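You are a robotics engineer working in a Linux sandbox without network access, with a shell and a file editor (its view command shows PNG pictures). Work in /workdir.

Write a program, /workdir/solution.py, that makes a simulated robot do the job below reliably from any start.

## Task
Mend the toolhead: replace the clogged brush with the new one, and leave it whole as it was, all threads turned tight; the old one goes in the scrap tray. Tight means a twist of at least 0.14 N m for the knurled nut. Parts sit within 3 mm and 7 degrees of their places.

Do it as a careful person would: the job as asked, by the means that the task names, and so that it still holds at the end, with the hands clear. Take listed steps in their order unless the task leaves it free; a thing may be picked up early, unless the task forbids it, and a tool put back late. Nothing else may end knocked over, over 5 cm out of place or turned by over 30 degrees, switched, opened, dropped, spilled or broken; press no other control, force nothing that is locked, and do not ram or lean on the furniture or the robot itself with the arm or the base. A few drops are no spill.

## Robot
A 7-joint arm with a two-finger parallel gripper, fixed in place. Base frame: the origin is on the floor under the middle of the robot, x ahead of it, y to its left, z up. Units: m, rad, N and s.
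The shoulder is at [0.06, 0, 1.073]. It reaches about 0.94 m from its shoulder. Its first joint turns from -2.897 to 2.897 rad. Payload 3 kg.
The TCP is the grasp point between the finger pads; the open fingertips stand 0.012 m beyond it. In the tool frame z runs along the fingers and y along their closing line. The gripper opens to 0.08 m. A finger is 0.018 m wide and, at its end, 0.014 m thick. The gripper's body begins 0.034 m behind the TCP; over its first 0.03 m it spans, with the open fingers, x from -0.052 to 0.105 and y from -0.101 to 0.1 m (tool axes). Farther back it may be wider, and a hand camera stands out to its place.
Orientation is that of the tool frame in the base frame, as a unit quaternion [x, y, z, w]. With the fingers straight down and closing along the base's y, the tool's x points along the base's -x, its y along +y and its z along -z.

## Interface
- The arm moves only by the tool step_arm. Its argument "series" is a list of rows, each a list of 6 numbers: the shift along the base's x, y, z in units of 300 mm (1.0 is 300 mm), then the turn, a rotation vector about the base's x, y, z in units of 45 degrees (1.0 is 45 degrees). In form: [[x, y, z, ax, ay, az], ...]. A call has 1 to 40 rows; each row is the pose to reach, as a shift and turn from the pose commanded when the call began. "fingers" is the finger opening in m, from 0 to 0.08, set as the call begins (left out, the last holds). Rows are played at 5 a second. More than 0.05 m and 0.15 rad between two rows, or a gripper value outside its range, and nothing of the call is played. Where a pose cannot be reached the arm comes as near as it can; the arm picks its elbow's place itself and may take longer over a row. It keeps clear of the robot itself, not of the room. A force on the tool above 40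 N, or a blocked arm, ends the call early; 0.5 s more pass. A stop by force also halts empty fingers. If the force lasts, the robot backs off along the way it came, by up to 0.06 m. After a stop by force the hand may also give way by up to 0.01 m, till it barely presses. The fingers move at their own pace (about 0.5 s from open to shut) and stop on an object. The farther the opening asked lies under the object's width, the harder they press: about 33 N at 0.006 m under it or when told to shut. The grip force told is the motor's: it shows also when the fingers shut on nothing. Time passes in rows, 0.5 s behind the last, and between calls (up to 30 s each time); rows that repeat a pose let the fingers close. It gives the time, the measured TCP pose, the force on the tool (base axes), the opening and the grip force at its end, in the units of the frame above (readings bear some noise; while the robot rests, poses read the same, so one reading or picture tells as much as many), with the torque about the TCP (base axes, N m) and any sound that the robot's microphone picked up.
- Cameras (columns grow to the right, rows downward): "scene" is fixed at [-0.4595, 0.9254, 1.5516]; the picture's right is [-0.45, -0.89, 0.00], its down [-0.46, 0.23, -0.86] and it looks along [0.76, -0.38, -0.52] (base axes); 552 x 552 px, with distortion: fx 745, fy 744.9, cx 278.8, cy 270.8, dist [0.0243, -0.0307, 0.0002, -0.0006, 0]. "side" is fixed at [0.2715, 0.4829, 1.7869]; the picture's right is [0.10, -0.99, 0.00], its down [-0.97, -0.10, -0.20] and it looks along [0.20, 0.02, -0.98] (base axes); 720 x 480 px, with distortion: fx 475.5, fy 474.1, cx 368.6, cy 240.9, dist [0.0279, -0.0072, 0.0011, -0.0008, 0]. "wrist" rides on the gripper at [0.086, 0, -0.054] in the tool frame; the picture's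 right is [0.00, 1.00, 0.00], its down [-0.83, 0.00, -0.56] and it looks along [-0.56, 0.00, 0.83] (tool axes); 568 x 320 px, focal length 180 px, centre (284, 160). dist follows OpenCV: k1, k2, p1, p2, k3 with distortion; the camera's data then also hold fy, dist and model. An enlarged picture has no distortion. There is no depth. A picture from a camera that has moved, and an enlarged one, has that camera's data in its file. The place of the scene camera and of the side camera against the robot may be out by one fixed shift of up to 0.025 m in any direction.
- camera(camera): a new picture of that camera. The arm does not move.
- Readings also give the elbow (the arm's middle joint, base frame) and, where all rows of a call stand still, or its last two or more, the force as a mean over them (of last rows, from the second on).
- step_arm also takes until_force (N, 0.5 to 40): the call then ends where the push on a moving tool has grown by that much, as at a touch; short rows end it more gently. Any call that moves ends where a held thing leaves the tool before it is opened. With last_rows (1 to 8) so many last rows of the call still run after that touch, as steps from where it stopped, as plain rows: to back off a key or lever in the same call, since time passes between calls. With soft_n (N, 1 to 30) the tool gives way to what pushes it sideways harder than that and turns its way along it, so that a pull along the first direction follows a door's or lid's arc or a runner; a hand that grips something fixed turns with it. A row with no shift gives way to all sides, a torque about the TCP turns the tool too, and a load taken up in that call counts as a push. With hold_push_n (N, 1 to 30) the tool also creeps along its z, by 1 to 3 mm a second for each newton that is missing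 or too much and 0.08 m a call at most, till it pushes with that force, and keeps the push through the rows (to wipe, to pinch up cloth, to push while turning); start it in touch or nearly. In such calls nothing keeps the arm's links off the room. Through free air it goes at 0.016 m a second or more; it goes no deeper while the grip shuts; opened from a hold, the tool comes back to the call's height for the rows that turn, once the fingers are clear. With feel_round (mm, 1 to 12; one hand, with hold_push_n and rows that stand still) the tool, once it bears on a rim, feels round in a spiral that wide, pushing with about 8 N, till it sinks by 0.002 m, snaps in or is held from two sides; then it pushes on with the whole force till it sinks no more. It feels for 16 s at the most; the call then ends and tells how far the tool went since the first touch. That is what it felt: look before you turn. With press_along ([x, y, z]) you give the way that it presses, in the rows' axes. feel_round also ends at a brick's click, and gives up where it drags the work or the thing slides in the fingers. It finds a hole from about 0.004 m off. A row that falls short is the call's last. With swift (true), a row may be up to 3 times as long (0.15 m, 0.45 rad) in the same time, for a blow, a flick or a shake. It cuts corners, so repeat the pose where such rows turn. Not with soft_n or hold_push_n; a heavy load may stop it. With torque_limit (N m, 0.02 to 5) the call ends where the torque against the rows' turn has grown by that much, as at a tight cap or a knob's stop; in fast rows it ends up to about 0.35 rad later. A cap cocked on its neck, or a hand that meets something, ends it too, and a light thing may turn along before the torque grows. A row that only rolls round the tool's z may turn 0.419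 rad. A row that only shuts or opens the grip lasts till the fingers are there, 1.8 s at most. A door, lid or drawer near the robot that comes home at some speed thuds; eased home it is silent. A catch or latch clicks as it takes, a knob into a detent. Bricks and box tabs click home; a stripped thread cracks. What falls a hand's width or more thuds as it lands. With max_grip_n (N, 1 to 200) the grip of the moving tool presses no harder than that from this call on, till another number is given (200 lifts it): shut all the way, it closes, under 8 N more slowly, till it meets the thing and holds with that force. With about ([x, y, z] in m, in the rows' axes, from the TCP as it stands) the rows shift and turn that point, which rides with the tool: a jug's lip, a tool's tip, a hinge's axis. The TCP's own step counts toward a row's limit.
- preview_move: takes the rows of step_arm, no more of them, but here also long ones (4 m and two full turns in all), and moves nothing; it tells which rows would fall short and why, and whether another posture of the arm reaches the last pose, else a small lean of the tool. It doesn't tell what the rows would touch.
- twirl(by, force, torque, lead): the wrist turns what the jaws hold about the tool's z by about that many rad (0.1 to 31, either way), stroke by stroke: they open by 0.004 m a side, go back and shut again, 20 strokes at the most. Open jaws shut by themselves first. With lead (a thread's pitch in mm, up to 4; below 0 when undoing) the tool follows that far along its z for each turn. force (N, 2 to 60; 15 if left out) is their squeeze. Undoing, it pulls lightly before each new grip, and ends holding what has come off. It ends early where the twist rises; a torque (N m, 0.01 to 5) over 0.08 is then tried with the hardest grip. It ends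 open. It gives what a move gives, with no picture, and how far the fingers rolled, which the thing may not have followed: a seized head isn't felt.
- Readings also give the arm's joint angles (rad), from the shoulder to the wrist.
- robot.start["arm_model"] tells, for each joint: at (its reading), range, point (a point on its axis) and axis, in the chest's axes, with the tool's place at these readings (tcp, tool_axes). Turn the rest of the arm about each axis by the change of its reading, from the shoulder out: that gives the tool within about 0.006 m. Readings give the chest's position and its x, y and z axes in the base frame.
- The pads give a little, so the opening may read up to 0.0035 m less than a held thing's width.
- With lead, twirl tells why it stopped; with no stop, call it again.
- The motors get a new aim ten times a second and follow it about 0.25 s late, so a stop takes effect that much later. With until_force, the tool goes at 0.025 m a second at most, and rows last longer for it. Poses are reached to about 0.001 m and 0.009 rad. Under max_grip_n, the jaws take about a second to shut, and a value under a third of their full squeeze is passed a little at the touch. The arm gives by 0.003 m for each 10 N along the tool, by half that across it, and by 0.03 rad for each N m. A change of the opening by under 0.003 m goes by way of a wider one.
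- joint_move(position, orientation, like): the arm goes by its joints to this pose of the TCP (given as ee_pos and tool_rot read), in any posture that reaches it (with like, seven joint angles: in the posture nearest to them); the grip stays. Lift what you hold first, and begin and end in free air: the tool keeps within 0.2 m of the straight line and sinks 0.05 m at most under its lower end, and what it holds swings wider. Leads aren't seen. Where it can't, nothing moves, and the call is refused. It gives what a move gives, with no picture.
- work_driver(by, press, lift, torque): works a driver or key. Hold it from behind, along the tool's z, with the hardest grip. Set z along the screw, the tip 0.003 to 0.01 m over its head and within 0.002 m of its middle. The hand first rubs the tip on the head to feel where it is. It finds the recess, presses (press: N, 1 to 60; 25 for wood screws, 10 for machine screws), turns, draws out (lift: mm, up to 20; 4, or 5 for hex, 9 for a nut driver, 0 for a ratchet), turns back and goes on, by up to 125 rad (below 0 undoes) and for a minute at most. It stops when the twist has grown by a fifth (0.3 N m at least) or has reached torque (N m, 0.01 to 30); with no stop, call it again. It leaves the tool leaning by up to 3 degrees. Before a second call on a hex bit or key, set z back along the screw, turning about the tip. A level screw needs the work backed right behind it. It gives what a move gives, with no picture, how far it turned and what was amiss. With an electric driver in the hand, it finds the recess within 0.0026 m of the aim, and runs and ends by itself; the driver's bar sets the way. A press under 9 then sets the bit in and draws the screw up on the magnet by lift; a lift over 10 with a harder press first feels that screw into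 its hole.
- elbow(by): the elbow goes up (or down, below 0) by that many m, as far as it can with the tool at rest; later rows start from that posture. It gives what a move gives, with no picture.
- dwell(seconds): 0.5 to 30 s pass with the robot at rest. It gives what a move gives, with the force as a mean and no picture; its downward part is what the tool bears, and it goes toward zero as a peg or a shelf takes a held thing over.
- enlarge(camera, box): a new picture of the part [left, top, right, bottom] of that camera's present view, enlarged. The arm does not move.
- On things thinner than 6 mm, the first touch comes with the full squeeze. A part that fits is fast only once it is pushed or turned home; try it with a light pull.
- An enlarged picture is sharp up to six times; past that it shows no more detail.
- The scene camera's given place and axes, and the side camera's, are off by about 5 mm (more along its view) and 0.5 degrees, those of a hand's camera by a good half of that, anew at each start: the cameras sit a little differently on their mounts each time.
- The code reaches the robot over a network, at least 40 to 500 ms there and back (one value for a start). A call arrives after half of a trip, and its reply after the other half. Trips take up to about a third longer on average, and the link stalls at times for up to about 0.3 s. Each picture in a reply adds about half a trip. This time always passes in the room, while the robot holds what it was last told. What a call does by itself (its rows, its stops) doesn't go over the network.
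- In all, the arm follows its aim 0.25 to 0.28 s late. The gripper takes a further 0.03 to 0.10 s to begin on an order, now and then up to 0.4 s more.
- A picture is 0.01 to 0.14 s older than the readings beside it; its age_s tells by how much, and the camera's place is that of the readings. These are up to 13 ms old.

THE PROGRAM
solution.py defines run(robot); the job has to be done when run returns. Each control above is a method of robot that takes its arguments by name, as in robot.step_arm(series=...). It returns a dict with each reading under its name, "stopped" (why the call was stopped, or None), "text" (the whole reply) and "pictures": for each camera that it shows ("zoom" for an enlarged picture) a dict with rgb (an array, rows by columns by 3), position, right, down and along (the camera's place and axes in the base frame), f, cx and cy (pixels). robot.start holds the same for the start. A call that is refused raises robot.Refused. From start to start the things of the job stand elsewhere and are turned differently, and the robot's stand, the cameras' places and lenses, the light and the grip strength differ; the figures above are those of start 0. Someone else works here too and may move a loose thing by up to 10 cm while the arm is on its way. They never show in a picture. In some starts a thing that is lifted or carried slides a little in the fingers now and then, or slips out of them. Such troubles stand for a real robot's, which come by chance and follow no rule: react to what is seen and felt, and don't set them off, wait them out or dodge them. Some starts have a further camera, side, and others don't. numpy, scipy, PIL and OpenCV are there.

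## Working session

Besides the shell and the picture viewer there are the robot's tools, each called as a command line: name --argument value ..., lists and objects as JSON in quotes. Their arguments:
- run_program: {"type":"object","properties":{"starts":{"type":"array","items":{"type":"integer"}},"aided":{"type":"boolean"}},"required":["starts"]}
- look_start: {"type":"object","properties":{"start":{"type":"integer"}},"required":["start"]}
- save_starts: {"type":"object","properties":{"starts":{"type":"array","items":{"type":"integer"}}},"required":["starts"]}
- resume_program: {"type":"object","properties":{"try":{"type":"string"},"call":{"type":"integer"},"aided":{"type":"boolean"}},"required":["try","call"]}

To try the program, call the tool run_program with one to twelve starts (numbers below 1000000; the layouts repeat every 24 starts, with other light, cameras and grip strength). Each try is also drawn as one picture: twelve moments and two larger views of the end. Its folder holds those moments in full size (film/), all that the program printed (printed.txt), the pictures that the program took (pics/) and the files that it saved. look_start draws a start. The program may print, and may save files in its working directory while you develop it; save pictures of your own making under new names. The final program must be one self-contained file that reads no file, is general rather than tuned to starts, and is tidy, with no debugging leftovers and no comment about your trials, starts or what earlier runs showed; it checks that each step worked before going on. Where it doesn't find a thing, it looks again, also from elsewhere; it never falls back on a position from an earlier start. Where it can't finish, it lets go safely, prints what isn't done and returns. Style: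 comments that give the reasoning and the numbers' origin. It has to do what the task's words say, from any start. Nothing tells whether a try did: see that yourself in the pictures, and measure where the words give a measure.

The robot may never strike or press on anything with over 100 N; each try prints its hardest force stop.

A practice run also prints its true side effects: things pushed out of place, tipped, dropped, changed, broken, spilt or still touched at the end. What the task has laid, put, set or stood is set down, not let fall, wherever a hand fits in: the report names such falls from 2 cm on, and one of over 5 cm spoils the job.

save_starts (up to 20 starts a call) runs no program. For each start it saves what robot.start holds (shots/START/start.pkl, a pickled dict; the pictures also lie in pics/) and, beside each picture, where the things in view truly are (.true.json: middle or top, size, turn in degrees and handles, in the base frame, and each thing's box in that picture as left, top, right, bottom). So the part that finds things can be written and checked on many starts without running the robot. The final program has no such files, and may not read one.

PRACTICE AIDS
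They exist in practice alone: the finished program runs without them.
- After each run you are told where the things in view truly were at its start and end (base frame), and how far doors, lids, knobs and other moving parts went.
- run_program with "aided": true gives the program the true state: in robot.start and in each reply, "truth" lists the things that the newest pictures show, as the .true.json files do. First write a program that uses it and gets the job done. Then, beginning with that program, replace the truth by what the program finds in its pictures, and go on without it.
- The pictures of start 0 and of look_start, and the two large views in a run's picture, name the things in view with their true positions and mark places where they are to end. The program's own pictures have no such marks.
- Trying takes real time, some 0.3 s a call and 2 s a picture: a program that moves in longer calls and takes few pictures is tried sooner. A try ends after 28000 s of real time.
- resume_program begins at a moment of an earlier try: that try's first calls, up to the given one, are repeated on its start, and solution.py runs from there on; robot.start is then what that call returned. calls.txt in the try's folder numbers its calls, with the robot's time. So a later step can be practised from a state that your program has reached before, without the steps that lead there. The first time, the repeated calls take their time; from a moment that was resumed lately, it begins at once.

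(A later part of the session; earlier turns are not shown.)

run_program --starts '[237,238,239,240,241,242,243,244,245,246,247,248]'

```text
start 237: the program ran to its end; ended at 948 s after 434 calls; force stops 0; side effects: none; picture: runs/052_start237/film.png
truly, at the start (base frame, m): new brush middle [0.456, 0.651, 0.806], turned -35.0 degrees; knurled nut middle [0.474, 0.544, 0.834], turned -45.0 degrees; storage cap middle [0.474, 0.544, 0.849], turned -45.0 degrees; clogged brush middle [0.474, 0.544, 0.832], turned -45.0 degrees; scrap tray top [0.697, 0.371, 0.744], turned -33.0 degrees
truly, at the end (base frame, m): new brush middle [0.474, 0.543, 0.832], turned -41.0 degrees; knurled nut middle [0.474, 0.544, 0.834], turned -6.0 degrees; storage cap middle [0.474, 0.544, 0.849], turned -65.0 degrees; clogged brush middle [0.695, 0.374, 0.752], turned 49.0 degrees; scrap tray top [0.698, 0.372, 0.744], turned -33.0 degrees; scrap tray middle [0.698, 0.372, 0.755], turned -33.0 degrees; toolhead body middle [0.474, 0.544, 0.783], turned -45.0 degrees; leaflet middle [0.768, 0.68, 0.873], turned -24.0 degrees; brush block middle [0.428, 0.671, 0.766], turned -35.0 degrees
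The toolhead is mended, and the old brush is in the tray.

start 238: the program ran to its end; ended at 793 s after 414 calls; force stops 0; side effects: none; picture: runs/052_start238/film.png
truly, at the start (base frame, m): new brush middle [0.314, 0.578, 0.806], turned -11.0 degrees; knurled nut middle [0.438, 0.509, 0.834], turned -45.0 degrees; storage cap middle [0.438, 0.509, 0.849], turned -45.0 degrees; clogged brush middle [0.438, 0.509, 0.832], turned -45.0 degrees; scrap tray top [0.66, 0.311, 0.744], turned -34.0 degrees; scrap tray middle [0.66, 0.311, 0.755], turned -34.0 degrees; toolhead body middle [0.438, 0.509, 0.783], turned -45.0 degrees
truly, at the end (base frame, m): new brush middle [0.437, 0.51, 0.832], turned -33.0 degrees; knurled nut middle [0.438, 0.51, 0.834], turned -7.0 degrees; storage cap middle [0.438, 0.51, 0.849], turned -56.0 degrees; clogged brush middle [0.657, 0.313, 0.752], turned 82.0 degrees; scrap tray top [0.66, 0.311, 0.744], turned -34.0 degrees; scrap tray middle [0.66, 0.311, 0.755], turned -34.0 degrees; toolhead body middle [0.438, 0.51, 0.783], turned -45.0 degrees; leaflet middle [0.588, 0.677, 0.873], turned -47.0 degrees
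The toolhead is mended, and the old brush is in the tray.

start 239: the program ran to its end; ended at 772 s after 414 calls; force stops 0; side effects: none; picture: runs/052_start239/film.png
truly, at the start (base frame, m): new brush middle [0.297, 0.706, 0.806], turned -46.0 degrees; knurled nut middle [0.438, 0.651, 0.834], turned -45.0 degrees; storage cap middle [0.438, 0.651, 0.849], turned -45.0 degrees; clogged brush middle [0.438, 0.651, 0.832], turned -45.0 degrees; scrap tray top [0.653, 0.494, 0.744], turned -33.0 degrees
truly, at the end (base frame, m): new brush middle [0.439, 0.652, 0.832], turned -46.0 degrees; knurled nut middle [0.438, 0.651, 0.834], turned 0.0 degrees; storage cap middle [0.438, 0.651, 0.849], turned -66.0 degrees; clogged brush middle [0.646, 0.491, 0.752], turned 80.0 degrees; scrap tray top [0.651, 0.49, 0.744], turned -31.0 degrees; scrap tray middle [0.651, 0.49, 0.755], turned -31.0 degrees; toolhead body middle [0.438, 0.651, 0.783], turned -45.0 degrees
The toolhead is mended, and the old brush is in the tray.

start 240: the program ran to its end; ended at 1039 s after 576 calls; force stops 0; side effects: none; picture: runs/052_start240/film.png
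truly, at the start (base frame, m): new brush middle [0.364, 0.485, 0.806], turned -29.0 degrees; knurled nut middle [0.474, 0.474, 0.834], turned -45.0 degrees; storage cap middle [0.474, 0.474, 0.849], turned -45.0 degrees; clogged brush middle [0.474, 0.474, 0.832], turned -45.0 degrees; scrap tray top [0.754, 0.394, 0.744], turned -15.0 degrees; brush block middle [0.333, 0.502, 0.766], turned -29.0 degrees
truly, at the end (base frame, m): new brush middle [0.473, 0.474, 0.832], turned -78.0 degrees; knurled nut middle [0.474, 0.474, 0.834], turned -37.0 degrees; storage cap middle [0.474, 0.474, 0.849], turned -38.0 degrees; clogged brush middle [0.751, 0.394, 0.752], turned 100.0 degrees; scrap tray top [0.754, 0.394, 0.744], turned -15.0 degrees; scrap tray middle [0.754, 0.394, 0.755], turned -15.0 degrees; toolhead body middle [0.474, 0.474, 0.783], turned -45.0 degrees; leaflet middle [0.563, 0.721, 0.873], turned -54.0 degrees; brush block middle [0.333, 0.502, 0.766], turned -29.0 degrees
Trouble: a part slipped from the fingers
Trouble: a part slipped from the fingers
Trouble: a part slipped from the fingers
The toolhead is mended, and the old brush is in the tray.

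start 241: the program ran to its end; ended at 792 s after 444 calls; force stops 0; side effects: none; picture: runs/052_start241/film.png
truly, at the start (base frame, m): new brush middle [0.297, 0.768, 0.806], turned -56.0 degrees; knurled nut middle [0.474, 0.615, 0.834], turned -45.0 degrees; storage cap middle [0.474, 0.615, 0.849], turned -45.0 degrees; clogged brush middle [0.474, 0.615, 0.832], turned -45.0 degrees; scrap tray top [0.695, 0.425, 0.744], turned -37.0 degrees
truly, at the end (base frame, m): new brush middle [0.473, 0.616, 0.832], turned -50.0 degrees; knurled nut middle [0.474, 0.615, 0.834], turned -5.0 degrees; storage cap middle [0.474, 0.615, 0.849], turned -75.0 degrees; clogged brush middle [0.69, 0.429, 0.752], turned 93.0 degrees; scrap tray top [0.696, 0.425, 0.744], turned -37.0 degrees; scrap tray middle [0.696, 0.425, 0.755], turned -37.0 degrees; toolhead body middle [0.474, 0.615, 0.783], turned -45.0 degrees
The toolhead is mended, and the old brush is in the tray.

start 242: the program ran to its end; ended at 867 s after 414 calls; force stops 0; side effects: none; picture: runs/052_start242/film.png
truly, at the start (base frame, m): new brush middle [0.406, 0.696, 0.806], turned -13.0 degrees; knurled nut middle [0.438, 0.509, 0.834], turned -45.0 degrees; storage cap middle [0.438, 0.509, 0.849], turned -45.0 degrees; clogged brush middle [0.438, 0.509, 0.832], turned -45.0 degrees; scrap tray top [0.559, 0.382, 0.744], turned -18.0 degrees
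truly, at the end (base frame, m): new brush middle [0.438, 0.508, 0.832], turned -36.0 degrees; knurled nut middle [0.438, 0.509, 0.834], turned -28.0 degrees; storage cap middle [0.438, 0.509, 0.849], turned -65.0 degrees; clogged brush middle [0.556, 0.376, 0.752], turned 108.0 degrees; scrap tray top [0.56, 0.375, 0.744], turned -21.0 degrees; scrap tray middle [0.56, 0.375, 0.755], turned -21.0 degrees; toolhead body middle [0.438, 0.509, 0.783], turned -45.0 degrees; brush block middle [0.372, 0.705, 0.766], turned -13.0 degrees
The toolhead is mended, and the old brush is in the tray.

start 243: the program ran to its end; ended at 1691 s after 1018 calls; force stops 0; side effects: none; picture: runs/052_start243/film.png
truly, at the start (base frame, m): new brush middle [0.47, 0.591, 0.806], turned -57.0 degrees; knurled nut middle [0.474, 0.474, 0.834], turned -45.0 degrees; storage cap middle [0.474, 0.474, 0.849], turned -45.0 degrees; clogged brush middle [0.474, 0.474, 0.832], turned -45.0 degrees; scrap tray top [0.544, 0.29, 0.744], turned -23.0 degrees
truly, at the end (base frame, m): new brush middle [0.474, 0.474, 0.832], turned -55.0 degrees; knurled nut middle [0.474, 0.473, 0.834], turned -68.0 degrees; storage cap middle [0.474, 0.473, 0.849], turned -167.0 degrees; clogged brush middle [0.541, 0.292, 0.752], turned 76.0 degrees; scrap tray top [0.544, 0.29, 0.744], turned -23.0 degrees; scrap tray middle [0.544, 0.29, 0.755], turned -23.0 degrees; toolhead body middle [0.474, 0.473, 0.783], turned -45.0 degrees; brush block middle [0.452, 0.621, 0.766], turned -57.0 degrees
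Trouble: a part slipped from the fingers
Trouble: the cap does not hold
Trouble: the cap does not hold
Trouble: the cap does not hold
Trouble: the cap does not hold
Trouble: the cap does not hold
Trouble: the cap is not where it was put
The toolhead is mended, and the old brush is in the tray.

start 244: the program ran to its end; ended at 762 s after 400 calls; force stops 0; side effects: none; picture: runs/052_start244/film.png
truly, at the start (base frame, m): new brush middle [0.453, 0.61, 0.806], turned -50.0 degrees; knurled nut middle [0.58, 0.58, 0.834], turned -45.0 degrees; storage cap middle [0.58, 0.58, 0.849], turned -45.0 degrees; clogged brush middle [0.58, 0.58, 0.832], turned -45.0 degrees; scrap tray top [0.776, 0.434, 0.744], turned -17.0 degrees; brush block middle [0.43, 0.637, 0.766], turned -50.0 degrees
truly, at the end (base frame, m): new brush middle [0.58, 0.58, 0.832], turned -16.0 degrees; knurled nut middle [0.58, 0.579, 0.834], turned -13.0 degrees; storage cap middle [0.58, 0.579, 0.849], turned -26.0 degrees; clogged brush middle [0.773, 0.435, 0.752], turned 87.0 degrees; scrap tray top [0.777, 0.434, 0.744], turned -17.0 degrees; scrap tray middle [0.777, 0.434, 0.755], turned -17.0 degrees; toolhead body middle [0.58, 0.579, 0.783], turned -45.0 degrees; brush block middle [0.43, 0.637, 0.766], turned -50.0 degrees
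The toolhead is mended, and the old brush is in the tray.

start 245: the program ran to its end; ended at 1027 s after 486 calls; force stops 0; side effects: none; picture: runs/052_start245/film.png
truly, at the start (base frame, m): new brush middle [0.434, 0.784, 0.806], turned -40.0 degrees; knurled nut middle [0.509, 0.58, 0.834], turned -45.0 degrees; storage cap middle [0.509, 0.58, 0.849], turned -45.0 degrees; clogged brush middle [0.509, 0.58, 0.832], turned -45.0 degrees; scrap tray top [0.703, 0.353, 0.744], turned -22.0 degrees
truly, at the end (base frame, m): new brush middle [0.509, 0.58, 0.832], turned -72.0 degrees; knurled nut middle [0.509, 0.579, 0.834], turned -22.0 degrees; storage cap middle [0.509, 0.579, 0.849], turned -15.0 degrees; clogged brush middle [0.701, 0.357, 0.752], turned 59.0 degrees; scrap tray top [0.704, 0.353, 0.744], turned -22.0 degrees; scrap tray middle [0.704, 0.353, 0.755], turned -22.0 degrees; toolhead body middle [0.509, 0.579, 0.783], turned -45.0 degrees; leaflet middle [0.726, 0.662, 0.873], turned -46.0 degrees
Trouble: the fingers missed the nut
Trouble: a part slipped from the fingers
The toolhead is mended, and the old brush is in the tray.

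start 246: the program ran to its end; ended at 823 s after 416 calls; force stops 0; side effects: none; picture: runs/052_start246/film.png
truly, at the start (base frame, m): new brush middle [0.396, 0.672, 0.806], turned -34.0 degrees; knurled nut middle [0.544, 0.615, 0.834], turned -45.0 degrees; storage cap middle [0.544, 0.615, 0.849], turned -45.0 degrees; clogged brush middle [0.544, 0.615, 0.832], turned -45.0 degrees; scrap tray top [0.62, 0.39, 0.744], turned -57.0 degrees; brush block middle [0.366, 0.691, 0.766], turned -34.0 degrees; toolhead body middle [0.544, 0.615, 0.783], turned -45.0 degrees
truly, at the end (base frame, m): new brush middle [0.545, 0.615, 0.832], turned -25.0 degrees; knurled nut middle [0.545, 0.615, 0.834], turned -28.0 degrees; storage cap middle [0.545, 0.615, 0.849], turned -34.0 degrees; clogged brush middle [0.619, 0.395, 0.752], turned 38.0 degrees; scrap tray top [0.621, 0.39, 0.744], turned -57.0 degrees; scrap tray middle [0.621, 0.39, 0.755], turned -57.0 degrees; toolhead body middle [0.545, 0.615, 0.783], turned -45.0 degrees; brush block middle [0.367, 0.691, 0.766], turned -34.0 degrees
The toolhead is mended, and the old brush is in the tray.

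start 247: the program ran to its end; ended at 768 s after 409 calls; force stops 0; side effects: none; picture: runs/052_start247/film.png
truly, at the start (base frame, m): new brush middle [0.579, 0.628, 0.806], turned -23.0 degrees; knurled nut middle [0.58, 0.509, 0.834], turned -45.0 degrees; storage cap middle [0.58, 0.509, 0.849], turned -45.0 degrees; clogged brush middle [0.58, 0.509, 0.832], turned -45.0 degrees; scrap tray top [0.743, 0.33, 0.744], turned -34.0 degrees; toolhead body middle [0.58, 0.509, 0.783], turned -45.0 degrees; scrap tray middle [0.743, 0.33, 0.755], turned -34.0 degrees
truly, at the end (base frame, m): new brush middle [0.581, 0.51, 0.832], turned -24.0 degrees; knurled nut middle [0.58, 0.51, 0.834], turned -4.0 degrees; storage cap middle [0.58, 0.51, 0.849], turned -65.0 degrees; clogged brush middle [0.746, 0.339, 0.752], turned 46.0 degrees; scrap tray top [0.743, 0.332, 0.744], turned -34.0 degrees; scrap tray middle [0.743, 0.332, 0.755], turned -34.0 degrees; toolhead body middle [0.58, 0.51, 0.783], turned -45.0 degrees; brush block middle [0.547, 0.642, 0.766], turned -23.0 degrees; leaflet middle [0.757, 0.709, 0.873], turned -45.0 degrees
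The toolhead is mended, and the old brush is in the tray.

start 248: the program ran to its end; ended at 764 s after 430 calls; force stops 0; side effects: none; picture: runs/052_start248/film.png
truly, at the start (base frame, m): new brush middle [0.447, 0.751, 0.806], turned -40.0 degrees; knurled nut middle [0.474, 0.474, 0.834], turned -45.0 degrees; storage cap middle [0.474, 0.474, 0.849], turned -45.0 degrees; clogged brush middle [0.474, 0.474, 0.832], turned -45.0 degrees; scrap tray top [0.634, 0.336, 0.744], turned -64.0 degrees; toolhead body middle [0.474, 0.474, 0.783], turned -45.0 degrees
truly, at the end (base frame, m): new brush middle [0.474, 0.473, 0.832], turned -49.0 degrees; knurled nut middle [0.474, 0.474, 0.834], turned -1.0 degrees; storage cap middle [0.474, 0.474, 0.849], turned -52.0 degrees; clogged brush middle [0.63, 0.341, 0.752], turned 30.0 degrees; scrap tray top [0.634, 0.336, 0.744], turned -64.0 degrees; scrap tray middle [0.634, 0.336, 0.755], turned -64.0 degrees; toolhead body middle [0.474, 0.474, 0.783], turned -45.0 degrees; leaflet middle [0.762, 0.624, 0.873], turned -49.0 degrees
The toolhead is mended, and the old brush is in the tray.
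```

View /workdir/runs/052_start243/film.png

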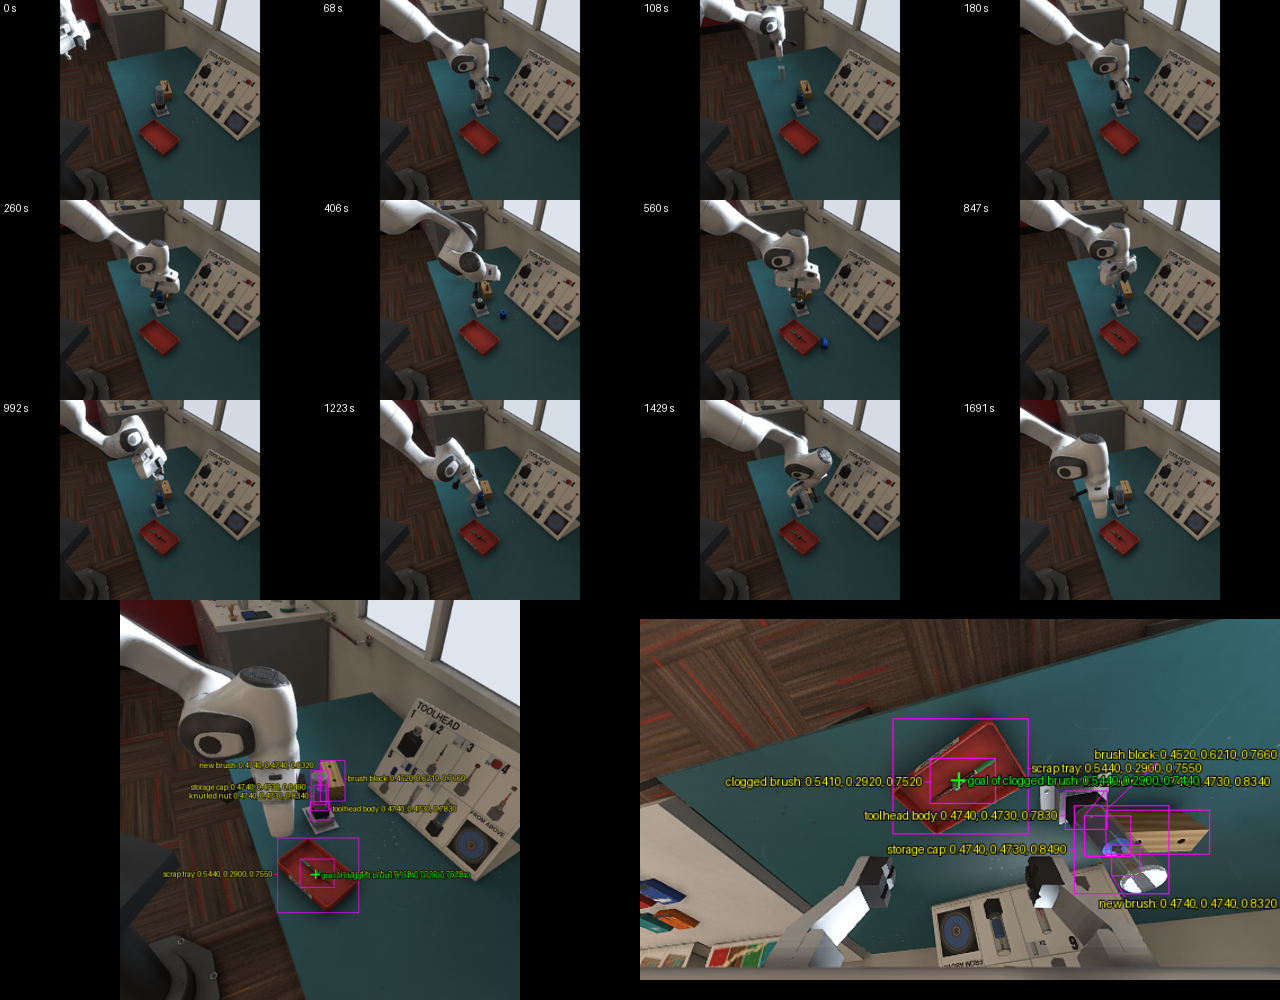

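```bash
cd /workdir && cp solution.py old/solution_052.py && ls runs/052_start243 && ls runs/052_start243/pics | wc -l && ls runs/052_start243/pics | tail -40 | tr '\n' ' ' && head -5 runs/052_start243/calls.txt && sed -n 395,480p runs/052_start243/calls.txt | cut -c1-220
```

```text
calls.txt
film
film.png
pics
printed.txt
solution.py
246
725_zoom.json 725_zoom.png 779_wrist.json 779_wrist.png 780_zoom.json 780_zoom.png 831_wrist.json 831_wrist.png 832_zoom.json 832_zoom.png 885_wrist.json 885_wrist.png 886_zoom.json 886_zoom.png 930_zoom.json 930_zoom.png 937_wrist.json 937_wrist.png 940_wrist.json 940_wrist.png 943_zoom.json 943_zoom.png 946_zoom.json 946_zoom.png 949_wrist.json 949_wrist.png 950_zoom.json 950_zoom.png 973_zoom.json 973_zoom.png 977_wrist.json 977_wrist.png 978_zoom.json 978_zoom.png 989_zoom.json 989_zoom.png 991_wrist.json 991_wrist.png 992_zoom.json 992_zoom.png 1 1.3 s step_arm
2 5.5 s step_arm
3 5.7 s camera
4 8.1 s step_arm
5 8.3 s camera
395 709.3 s step_arm
396 710.3 s step_arm
397 711.2 s step_arm
398 712.2 s step_arm
399 713.3 s step_arm
400 714.4 s step_arm
401 715.4 s step_arm
402 716.4 s step_arm
403 717.4 s step_arm
404 718.6 s step_arm
405 719.7 s step_arm
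406 721.0 s step_arm
407 724.3 s step_arm
408 727.4 s step_arm
409 728.7 s step_arm
410 728.9 s enlarge
411 730.8 s step_arm
412 730.9 s camera
413 731.5 s enlarge
414 732.8 s step_arm
415 733.7 s step_arm
416 735.1 s step_arm
417 736.5 s step_arm
418 737.8 s step_arm
419 739.2 s step_arm
420 740.1 s step_arm
421 771.0 s twirl
422 771.9 s step_arm
423 802.9 s twirl
424 803.9 s step_arm
425 804.8 s step_arm
426 805.7 s step_arm
427 843.7 s twirl
428 845.0 s step_arm
429 847.3 s step_arm
430 853.7 s step_arm
431 853.8 s enlarge
432 859.5 s step_arm
433 860.4 s step_arm
434 860.6 s enlarge
435 865.5 s step_arm
436 865.7 s camera
437 866.4 s enlarge
438 867.9 s step_arm
439 869.3 s step_arm
440 870.8 s step_arm
441 872.2 s step_arm
442 873.7 s step_arm
443 875.1 s step_arm
444 876.2 s step_arm
445 877.3 s step_arm
446 878.2 s step_arm
447 879.1 s step_arm
448 880.4 s step_arm
449 882.0 s step_arm
450 883.6 s step_arm
451 885.2 s step_arm
452 886.8 s step_arm
453 888.4 s step_arm
454 890.0 s step_arm
455 891.6 s step_arm
456 893.2 s step_arm
457 897.7 s step_arm
458 898.6 s step_arm
459 898.8 s camera
460 899.0 s enlarge
461 901.5 s step_arm
462 902.5 s step_arm
463 903.5 s step_arm
464 904.5 s step_arm
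465 905.5 s step_arm
466 906.6 s step_arm
467 907.5 s step_arm
468 907.6 s enlarge
469 910.4 s step_arm
470 912.0 s step_arm
471 912.9 s step_arm
472 913.8 s step_arm
473 915.0 s step_arm
474 916.1 s step_arm
475 917.0 s step_arm
476 917.1 s enlarge
477 919.9 s step_arm
478 920.8 s step_arm
479 922.0 s step_arm
480 923.1 s step_arm
```

```bash
cd /workdir && cat /tmp/m.py; cat src/hooks.py; cat show.sh; ls runs/052_start243/pics | grep png | sort -n | awk -F_ '$1>=436' | tr '\n' ' '
```

```text
import sys,cv2,numpy as np
fs=sys.argv[2:]; cols=int(sys.argv[1])
ims=[cv2.resize(cv2.imread(f),(568,320)) for f in fs]
for i,f in zip(ims,fs): cv2.putText(i,f.split('/')[-1],(3,16),0,.55,(255,255,255),1,cv2.LINE_AA)
ims+= [ims[0]*0]*(-len(ims)%cols)
cv2.imwrite('/tmp/v/a.png',np.vstack([np.hstack(ims[i:i+cols]) for i in range(0,len(ims),cols)]))


# ======================= DEV HOOKS =======================
import pickle, time, traceback, sys, os
np.set_printoptions(precision=4, suppress=True, linewidth=220)
LOG = []; SHEET = []; TRUTH = {}; LAST = {}; STATE = {'step': None, 'count': {}}
NAMES = {'cap':'storage cap','nut':'knurled nut','old brush':'clogged brush','new brush':'new brush','block':'brush block','tray':'scrap tray','dock':'toolhead body','buffer':'rubber buffer','sleeve':'brass sleeve'}
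class Spy:
    def __init__(s, robot): s._r = robot; s.start = robot.start; s.Refused = robot.Refused; s.n = 0; s.t = 0; s.drop = None; s.pos = None
    def __getattr__(s, name):
        f = getattr(s._r, name)
        def g(**k):
            if s.drop and name == 'step_arm' and s.pos is not None:
                hit = [i for i, row in enumerate(k['series']) if s.drop({'ee_pos': s.pos + .3 * np.array(row[:3])})]
                if hit: k['series'] = k['series'][:hit[0] + 1]
            r = f(**k); s.n += 1; s.t = r.get('t', s.t); s.pos = np.array(r['ee_pos']) if 'ee_pos' in r else s.pos
            if name == 'elbow': print('   #%d elbow' % s.n, r.get('elbow'), r.get('joint angles'), r.get('stopped'))
            for t in r.get('truth') or []:
                if 'centre' in t or t['name'] not in TRUTH or 'centre' not in TRUTH[t['name']]: TRUTH[t['name']] = t
            st = r.get('stopped'); extra = {q: r[q] for q in r if q in ('heard', 'fingers rolled', 'strokes') or q.startswith('out of')}
            if st or extra or name in ('twirl', 'dwell'):
                print('   #%d %s p=%s w=%.4f/%s F=%s' % (s.n, name, r.get('ee_pos'), r.get('grip_width', 0), r.get('grip_force'), r.get('mean force', r.get('ft_force'))), (st or '').replace('the force on the tool changed by as much as was asked', 'TOUCH').split('; the commanded')[0][:150], extra or '')
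            if s.drop and name == 'step_arm' and s.drop(r):
                s.drop = None; print('   #%d INJECTED DROP at' % s.n, r['ee_pos'])
                s._r.step_arm(series=[[0] * 6] * 3, fingers=min(r['grip_width'] + .012, .08)); s.n += 1
                r = s._r.step_arm(series=[[0] * 6] * 3, fingers=0); s.n += 1; r['stopped'] = 'the held thing left the tool'
            return r
        return g
_vinit = View.__init__
def _vi(s, picture, opening, error, gains):
    _vinit(s, picture, opening, error, gains); s.src = ({k: picture[k] for k in ('rgb', 'position', 'right', 'down', 'along', 'f', 'cx', 'cy')}, opening); s.no = SPY.n
View.__init__ = _vi
def _draw(view, shape, pose, tag, others=()):
    im = np.clip(view.rgb, 0, 255).astype('u1').copy()
    if pose is not None:
        for p in outline(view, shape, pose, others)[2]: cv2.circle(im, tuple(np.round(p * 16).astype(int)), 8, (255, 255, 0), -1, cv2.LINE_AA, 4)
    cv2.putText(im, '%d %s' % (view.no, tag), (3, 16), 0, .55, (255, 255, 255), 1, cv2.LINE_AA); SHEET.append(im)
def _terr(name, pose):
    t = TRUTH.get(NAMES[name])
    if not t or 'centre' not in t: return ''
    mid = {'dock': .043}.get(name, top_of(SHAPES[name]) / 2)
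    return 'err %s tilt %.0f/%s' % (((pose.out([0, 0, mid]) - t['centre']) * 1e3).round(1), np.degrees(np.arccos(np.clip(pose.axis[2], -1, 1))), t.get('tilt'))
_fh, _rc = fit_held, ring_colour
def fit_held(view, shape, held):
    r = _fh(view, shape, held); LAST['held'] = (view, shape, held, r); return r
def ring_colour(*a):
    r = _rc(*a); LAST.setdefault('rc', []).append(r); return r
def _pk(o):
    if isinstance(o, View): return ('view', o.src[0], o.src[1], o.camera.p, o.camera.R, o.no)
    if isinstance(o, Pose): return ('pose', o.p, o.R)
    if isinstance(o, Piece): return ('piece', o.__dict__)
    if isinstance(o, (list, tuple)): return [_pk(x) for x in o]
    if isinstance(o, dict): return {k: _pk(v) for k, v in o.items()}
    return o
def _wrap(cls, name, after):
    f = getattr(cls, name)
    def g(s, *a, **k):
        r = f(s, *a, **k); after(s, r, *a, **k); return r
    g.__name__ = name; setattr(cls, name, g)
_accept = Scene.accept
def accept(s, parts, views, P, sup):
    name = next(iter(parts)); old = s.places[name]; LAST['rc'] = []; others = s.in_hand() + s.bodies(parts)
    r = _accept(s, parts, views, P, sup)
    print('  #%d %s %s %s sup %.2f %s d=%s' % (SPY.n, 'measure' if len(views) == 1 else 'locate', name, 'ok' if r else 'NO', sup, np.round(LAST['rc'], 2) if LAST['rc'] else '', ((P.p - old.p) * 1e3).round(1)), _terr(name, P))
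    for v in views: _draw(v, s.shape_of(parts), P, '%s %.2f' % (name, sup), others)
    LOG.append(('measure', name, _pk((views, old, P, sup, others, parts)), dict(TRUTH))); return r
Scene.accept = accept
def _a_held(s, r):
    view, shape, held, (P, sup) = LAST['held']
    sw = lambda h: np.arctan2(h.axis[0], -h.axis[2])
    print('  #%d held %s sup %.2f dfoot=%s swing %.3f side %.3f' % (SPY.n, s.name, sup, ((P.p - held.p) * 1e3).round(1), sw(P) - sw(held), P.axis[1]), _terr(s.name, view.tool * P))
    _draw(view, shape, view.tool * P, 'held %s %.2f' % (s.name, sup)); LOG.append(('held', s.name, _pk(LAST['held']), dict(TRUTH)))
_view = Arm.view
def _v(s, points=None):
    v = _view(s, points); LAST['view'] = v; return v
Arm.view = _v
def _a_glance(s, r, view):
    errs = {n: _terr(n, p) for n, p in s.places.items() if n in ('block', 'tray', 'cap', 'nut')}
    off = {n: e for n, e in errs.items() if e and np.abs(np.array(e[5:e.index(']')].split(), float)[:2]).max() > 5}
    if r or off: print('  #%d glance moved=%s' % (SPY.n, r), off)
    LOG.append(('glance', None, _pk((view, s.places, s.in_hand())), dict(TRUTH)))
def _a_floor(s, r, name, views, around, radius, grain):
    print('  #%d on_floor %s r=%.3f' % (SPY.n, name, radius), [(middle_of(SHAPES[name], p).round(3).tolist(), _terr(name, p)) for p in r[:4]])
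    for v in views[-2:]: _draw(v, SHAPES[name], r[0] if r else None, 'floor ' + name)
    LOG.append(('floor', name, _pk((views, s.places, s.lost, around, radius, grain)), dict(TRUTH)))
def _a_posts(s, r, name, views):
    print('  #%d on_posts %s' % (SPY.n, name), [(middle_of(SHAPES[name], p).round(3).tolist(), _terr(name, p)) for p in r[:4]])
    LOG.append(('posts', name, _pk((views, s.places, s.lost)), dict(TRUTH)))
def _a_approach(s, r, *a): print('  #%d at %s yaw %.0f (rel %.0f) tilt %.0f slack %.3f' % (SPY.n, r[:3], np.degrees(r[3]), np.degrees(r[3] - s.arm.bearing(r)), np.degrees(r[4]), s.arm.slack(r)))
def _a_lower(s, r, foot, *a, **k): print('  #%d lowered %s off' % (SPY.n, s.name), (((s.arm.pose * s.held).p - foot) * 1e3).round(1))
def _a_shut(s, r, name, *a): print('  #%d shut %s w %.4f' % (SPY.n, list(s.load), s.arm.opening), s.held.p, s.held.axis.round(2))
def _a_head(s, r): print('  error', s.arm.gains, (s.arm.error * 1e3).round(1), {n: (p.p.round(4), _terr(n, p)) for n, p in s.places.items() if n in ('dock', 'tray', 'block', 'new brush')}); LOG.append(('table', None, _pk((s.table.views, s.table.z, s.arm.shoulder, s.places)), dict(TRUTH)))
_best = Scene.best
def best(s, stances, *a):
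    r = _best(s, stances, *a)
    if r[1] is not None and r[0] > 1 and len(stances) > 2: print('     best cost %.1f' % r[0], r[1])
    return r
Scene.best = best
for _n, _f in (('measure_held', _a_held), ('glance', _a_glance), ('on_floor', _a_floor), ('on_posts', _a_posts), ('approach', _a_approach), ('lower', _a_lower), ('shut', _a_shut), ('measure_toolhead', _a_head)): _wrap(Job, _n, _f)
_next = Job.next_step
def next_step(s):
    step = _next(s)
    label = 'end' if step is None else step.func.__name__ + ' ' + step.args[0] if isinstance(step, partial) else step.__name__ + (' ' + s.name if s.load and step.__name__ in ('park', 'lay_handy') else '')
    print('== %s call %d t %.0f real %.0f cpu %.0f' % (label, SPY.n, SPY.t, time.time() - T0, time.process_time()), 'lost %s' % s.lost if s.lost else '')
    STATE['count'][label] = STATE['count'].get(label, 0) + 1; STATE.setdefault('steps', []).append(label)
    SPY.drop = None
    for lab, nth, cond in PLAN:
        if lab == label and nth == STATE['count'][label]: SPY.drop = partial(cond, s, s.arm.pose.p.copy())
    return step
Job.next_step = next_step
def moved(d):       # drop once the hand has gone that far sideways with its load
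    return lambda s, p0, r: bool(s.load) and np.hypot(*(np.array(r['ee_pos']) - p0)[:2]) > d
def lifted(d):      # drop once the load is that high over where it was gripped
    def f(s, p0, r):
        if not s.load: return False
        return r['ee_pos'][2] - LAST.setdefault(('z', id(f)), s.arm.pose.p[2]) > d
    return f
def at_once(s, p0, r): return bool(s.load)
PLANS = {k: [('brush_in', 1, moved(d))] for k, d in {127: .08, 134: .06, 135: .05, 136: .1, 137: .04, 138: .07, 139: .03, 140: .09}.items()}
HIGH = {141, 142, 143, 144}
_grip_at = Handling.grip_at
def grip_at(s, name, pose, yaw, tilt):
    r = _grip_at(s, name, pose, yaw, tilt)
    if name == 'buffer' and STATE['key'] in HIGH and STATE['count'].get('take buffer') == 1: r[2] += .020
    return r
Handling.grip_at = grip_at
FORCE = {}
_plan_grip = Handling.plan_grip
def plan_grip(s, name):
    pose, skew = s.places[name], FORCE.get(STATE['key'])
    if skew and is_level(pose) and STATE['count'].get('take ' + name, 0) <= STATE.setdefault('forced', STATE['count'].get('take ' + name, 0)):
        r = first_easy(s.lying_grip(name, pose, tilt, [skew, -skew, np.pi + skew, np.pi - skew], s.together(name)) for tilt in ((0.8, 0.5, 0) if STATE['key'] % 2 else (0, .5)))
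        print('     forced askew', r)
        if r is not None: return r
    return _plan_grip(s, name)
Handling.plan_grip = plan_grip
_calibrate = calibrate
def calibrate(views, dock):
    r = _calibrate(views, dock); print('  calibrate fit %.2f' % r[2])
    return (*r[:2], 0) if STATE['key'] == 1076 and STATE['count'].get('look_round') == 1 else r
_tinit = Table.__init__
def _ti(s, *a): _tinit(s, *a); print('  table z %.3f views %d islands %d top %d' % (s.z, len(s.views), s.islands.sum(), s.top.sum()))
Table.__init__ = _ti
PLAN = []
_work = Job.work
def work(s):
    try: _work(s)
    except Exception:
        traceback.print_exc(file=sys.stdout); raise
Job.work = work
_run = run
def run(robot):
    global SPY, T0, PLAN
    SPY = Spy(robot); T0 = time.time()
    out = sys.stdout; sys.stdout = open('log.txt', 'w', buffering=1); last = 'END'
    key = int(os.getcwd().split('start')[-1].split('_')[0]); PLAN = PLANS.get(key, []); STATE['key'] = key
    print('key', key, PLAN and [p[:2] for p in PLAN])
    try: _run(SPY)
    except Exception as e:
        traceback.print_exc(file=sys.stdout); last = 'EXC %r' % e
        try:
            print('FAILED at call', SPY.n); SPY.dwell(seconds=2)
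            for c in ('wrist', 'scene'): SPY.camera(camera=c)
        except Exception: pass
    print('truth', {n: (t.get('centre'), t.get('tilt')) for n, t in TRUTH.items()}); print('real', time.time() - T0)
    sys.stdout.close(); sys.stdout = out
    print(last[:200], '|', ' | '.join(l.strip()[:90] for l in open('log.txt') if l.startswith(('Trouble', 'Stopping', 'Not done', 'The toolhead')))[:700])
    pickle.dump(LOG, open('log.pkl', 'wb'))
    if SHEET:
        SHEET.extend([SHEET[0] * 0] * (-len(SHEET) % 4))
        for j in range(0, len(SHEET), 16):
            cv2.imwrite('sheet%d.jpg' % (j // 16), np.vstack([np.hstack(SHEET[i:i + 4]) for i in range(j, min(j + 16, len(SHEET)), 4)])[:, :, ::-1])
for r in "$@"; do echo "=== $r"; grep -v '^  File\|^    \S\|^     *[~^]\|^Trace\|^  error\|^truth' runs/$r/log.txt | cut -c1-220; done
437_zoom.png 456_zoom.png 458_wrist.png 459_zoom.png 480_zoom.png 483_zoom.png 485_wrist.png 486_zoom.png 509_wrist.png 510_zoom.png 518_zoom.png 526_zoom.png 532_zoom.png 539_zoom.png 545_zoom.png 552_zoom.png 557_zoom.png 563_zoom.png 570_zoom.png 575_zoom.png 581_zoom.png 586_zoom.png 593_zoom.png 598_zoom.png 603_zoom.png 652_wrist.png 653_zoom.png 673_zoom.png 679_zoom.png 685_zoom.png 724_wrist.png 725_zoom.png 779_wrist.png 780_zoom.png 831_wrist.png 832_zoom.png 885_wrist.png 886_zoom.png 930_zoom.png 937_wrist.png 940_wrist.png 943_zoom.png 946_zoom.png 949_wrist.png 950_zoom.png 973_zoom.png 977_wrist.png 978_zoom.png 989_zoom.png 991_wrist.png 992_zoom.png 1019_wrist.png 1020_zoom.png 1046_zoom.png 1048_wrist.png 1049_zoom.png 1074_zoom.png 1076_wrist.png 1077_zoom.png 1078_zoom.png 
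```

```bash
cd /workdir/runs/052_start243/pics && python /tmp/m.py 3 485_wrist.png 486_zoom.png 509_wrist.png 510_zoom.png 518_zoom.png 526_zoom.png 557_zoom.png 603_zoom.png 652_wrist.png 653_zoom.png 685_zoom.png 725_zoom.png 780_zoom.png 886_zoom.png 930_zoom.png
```

```text
(no output)
```

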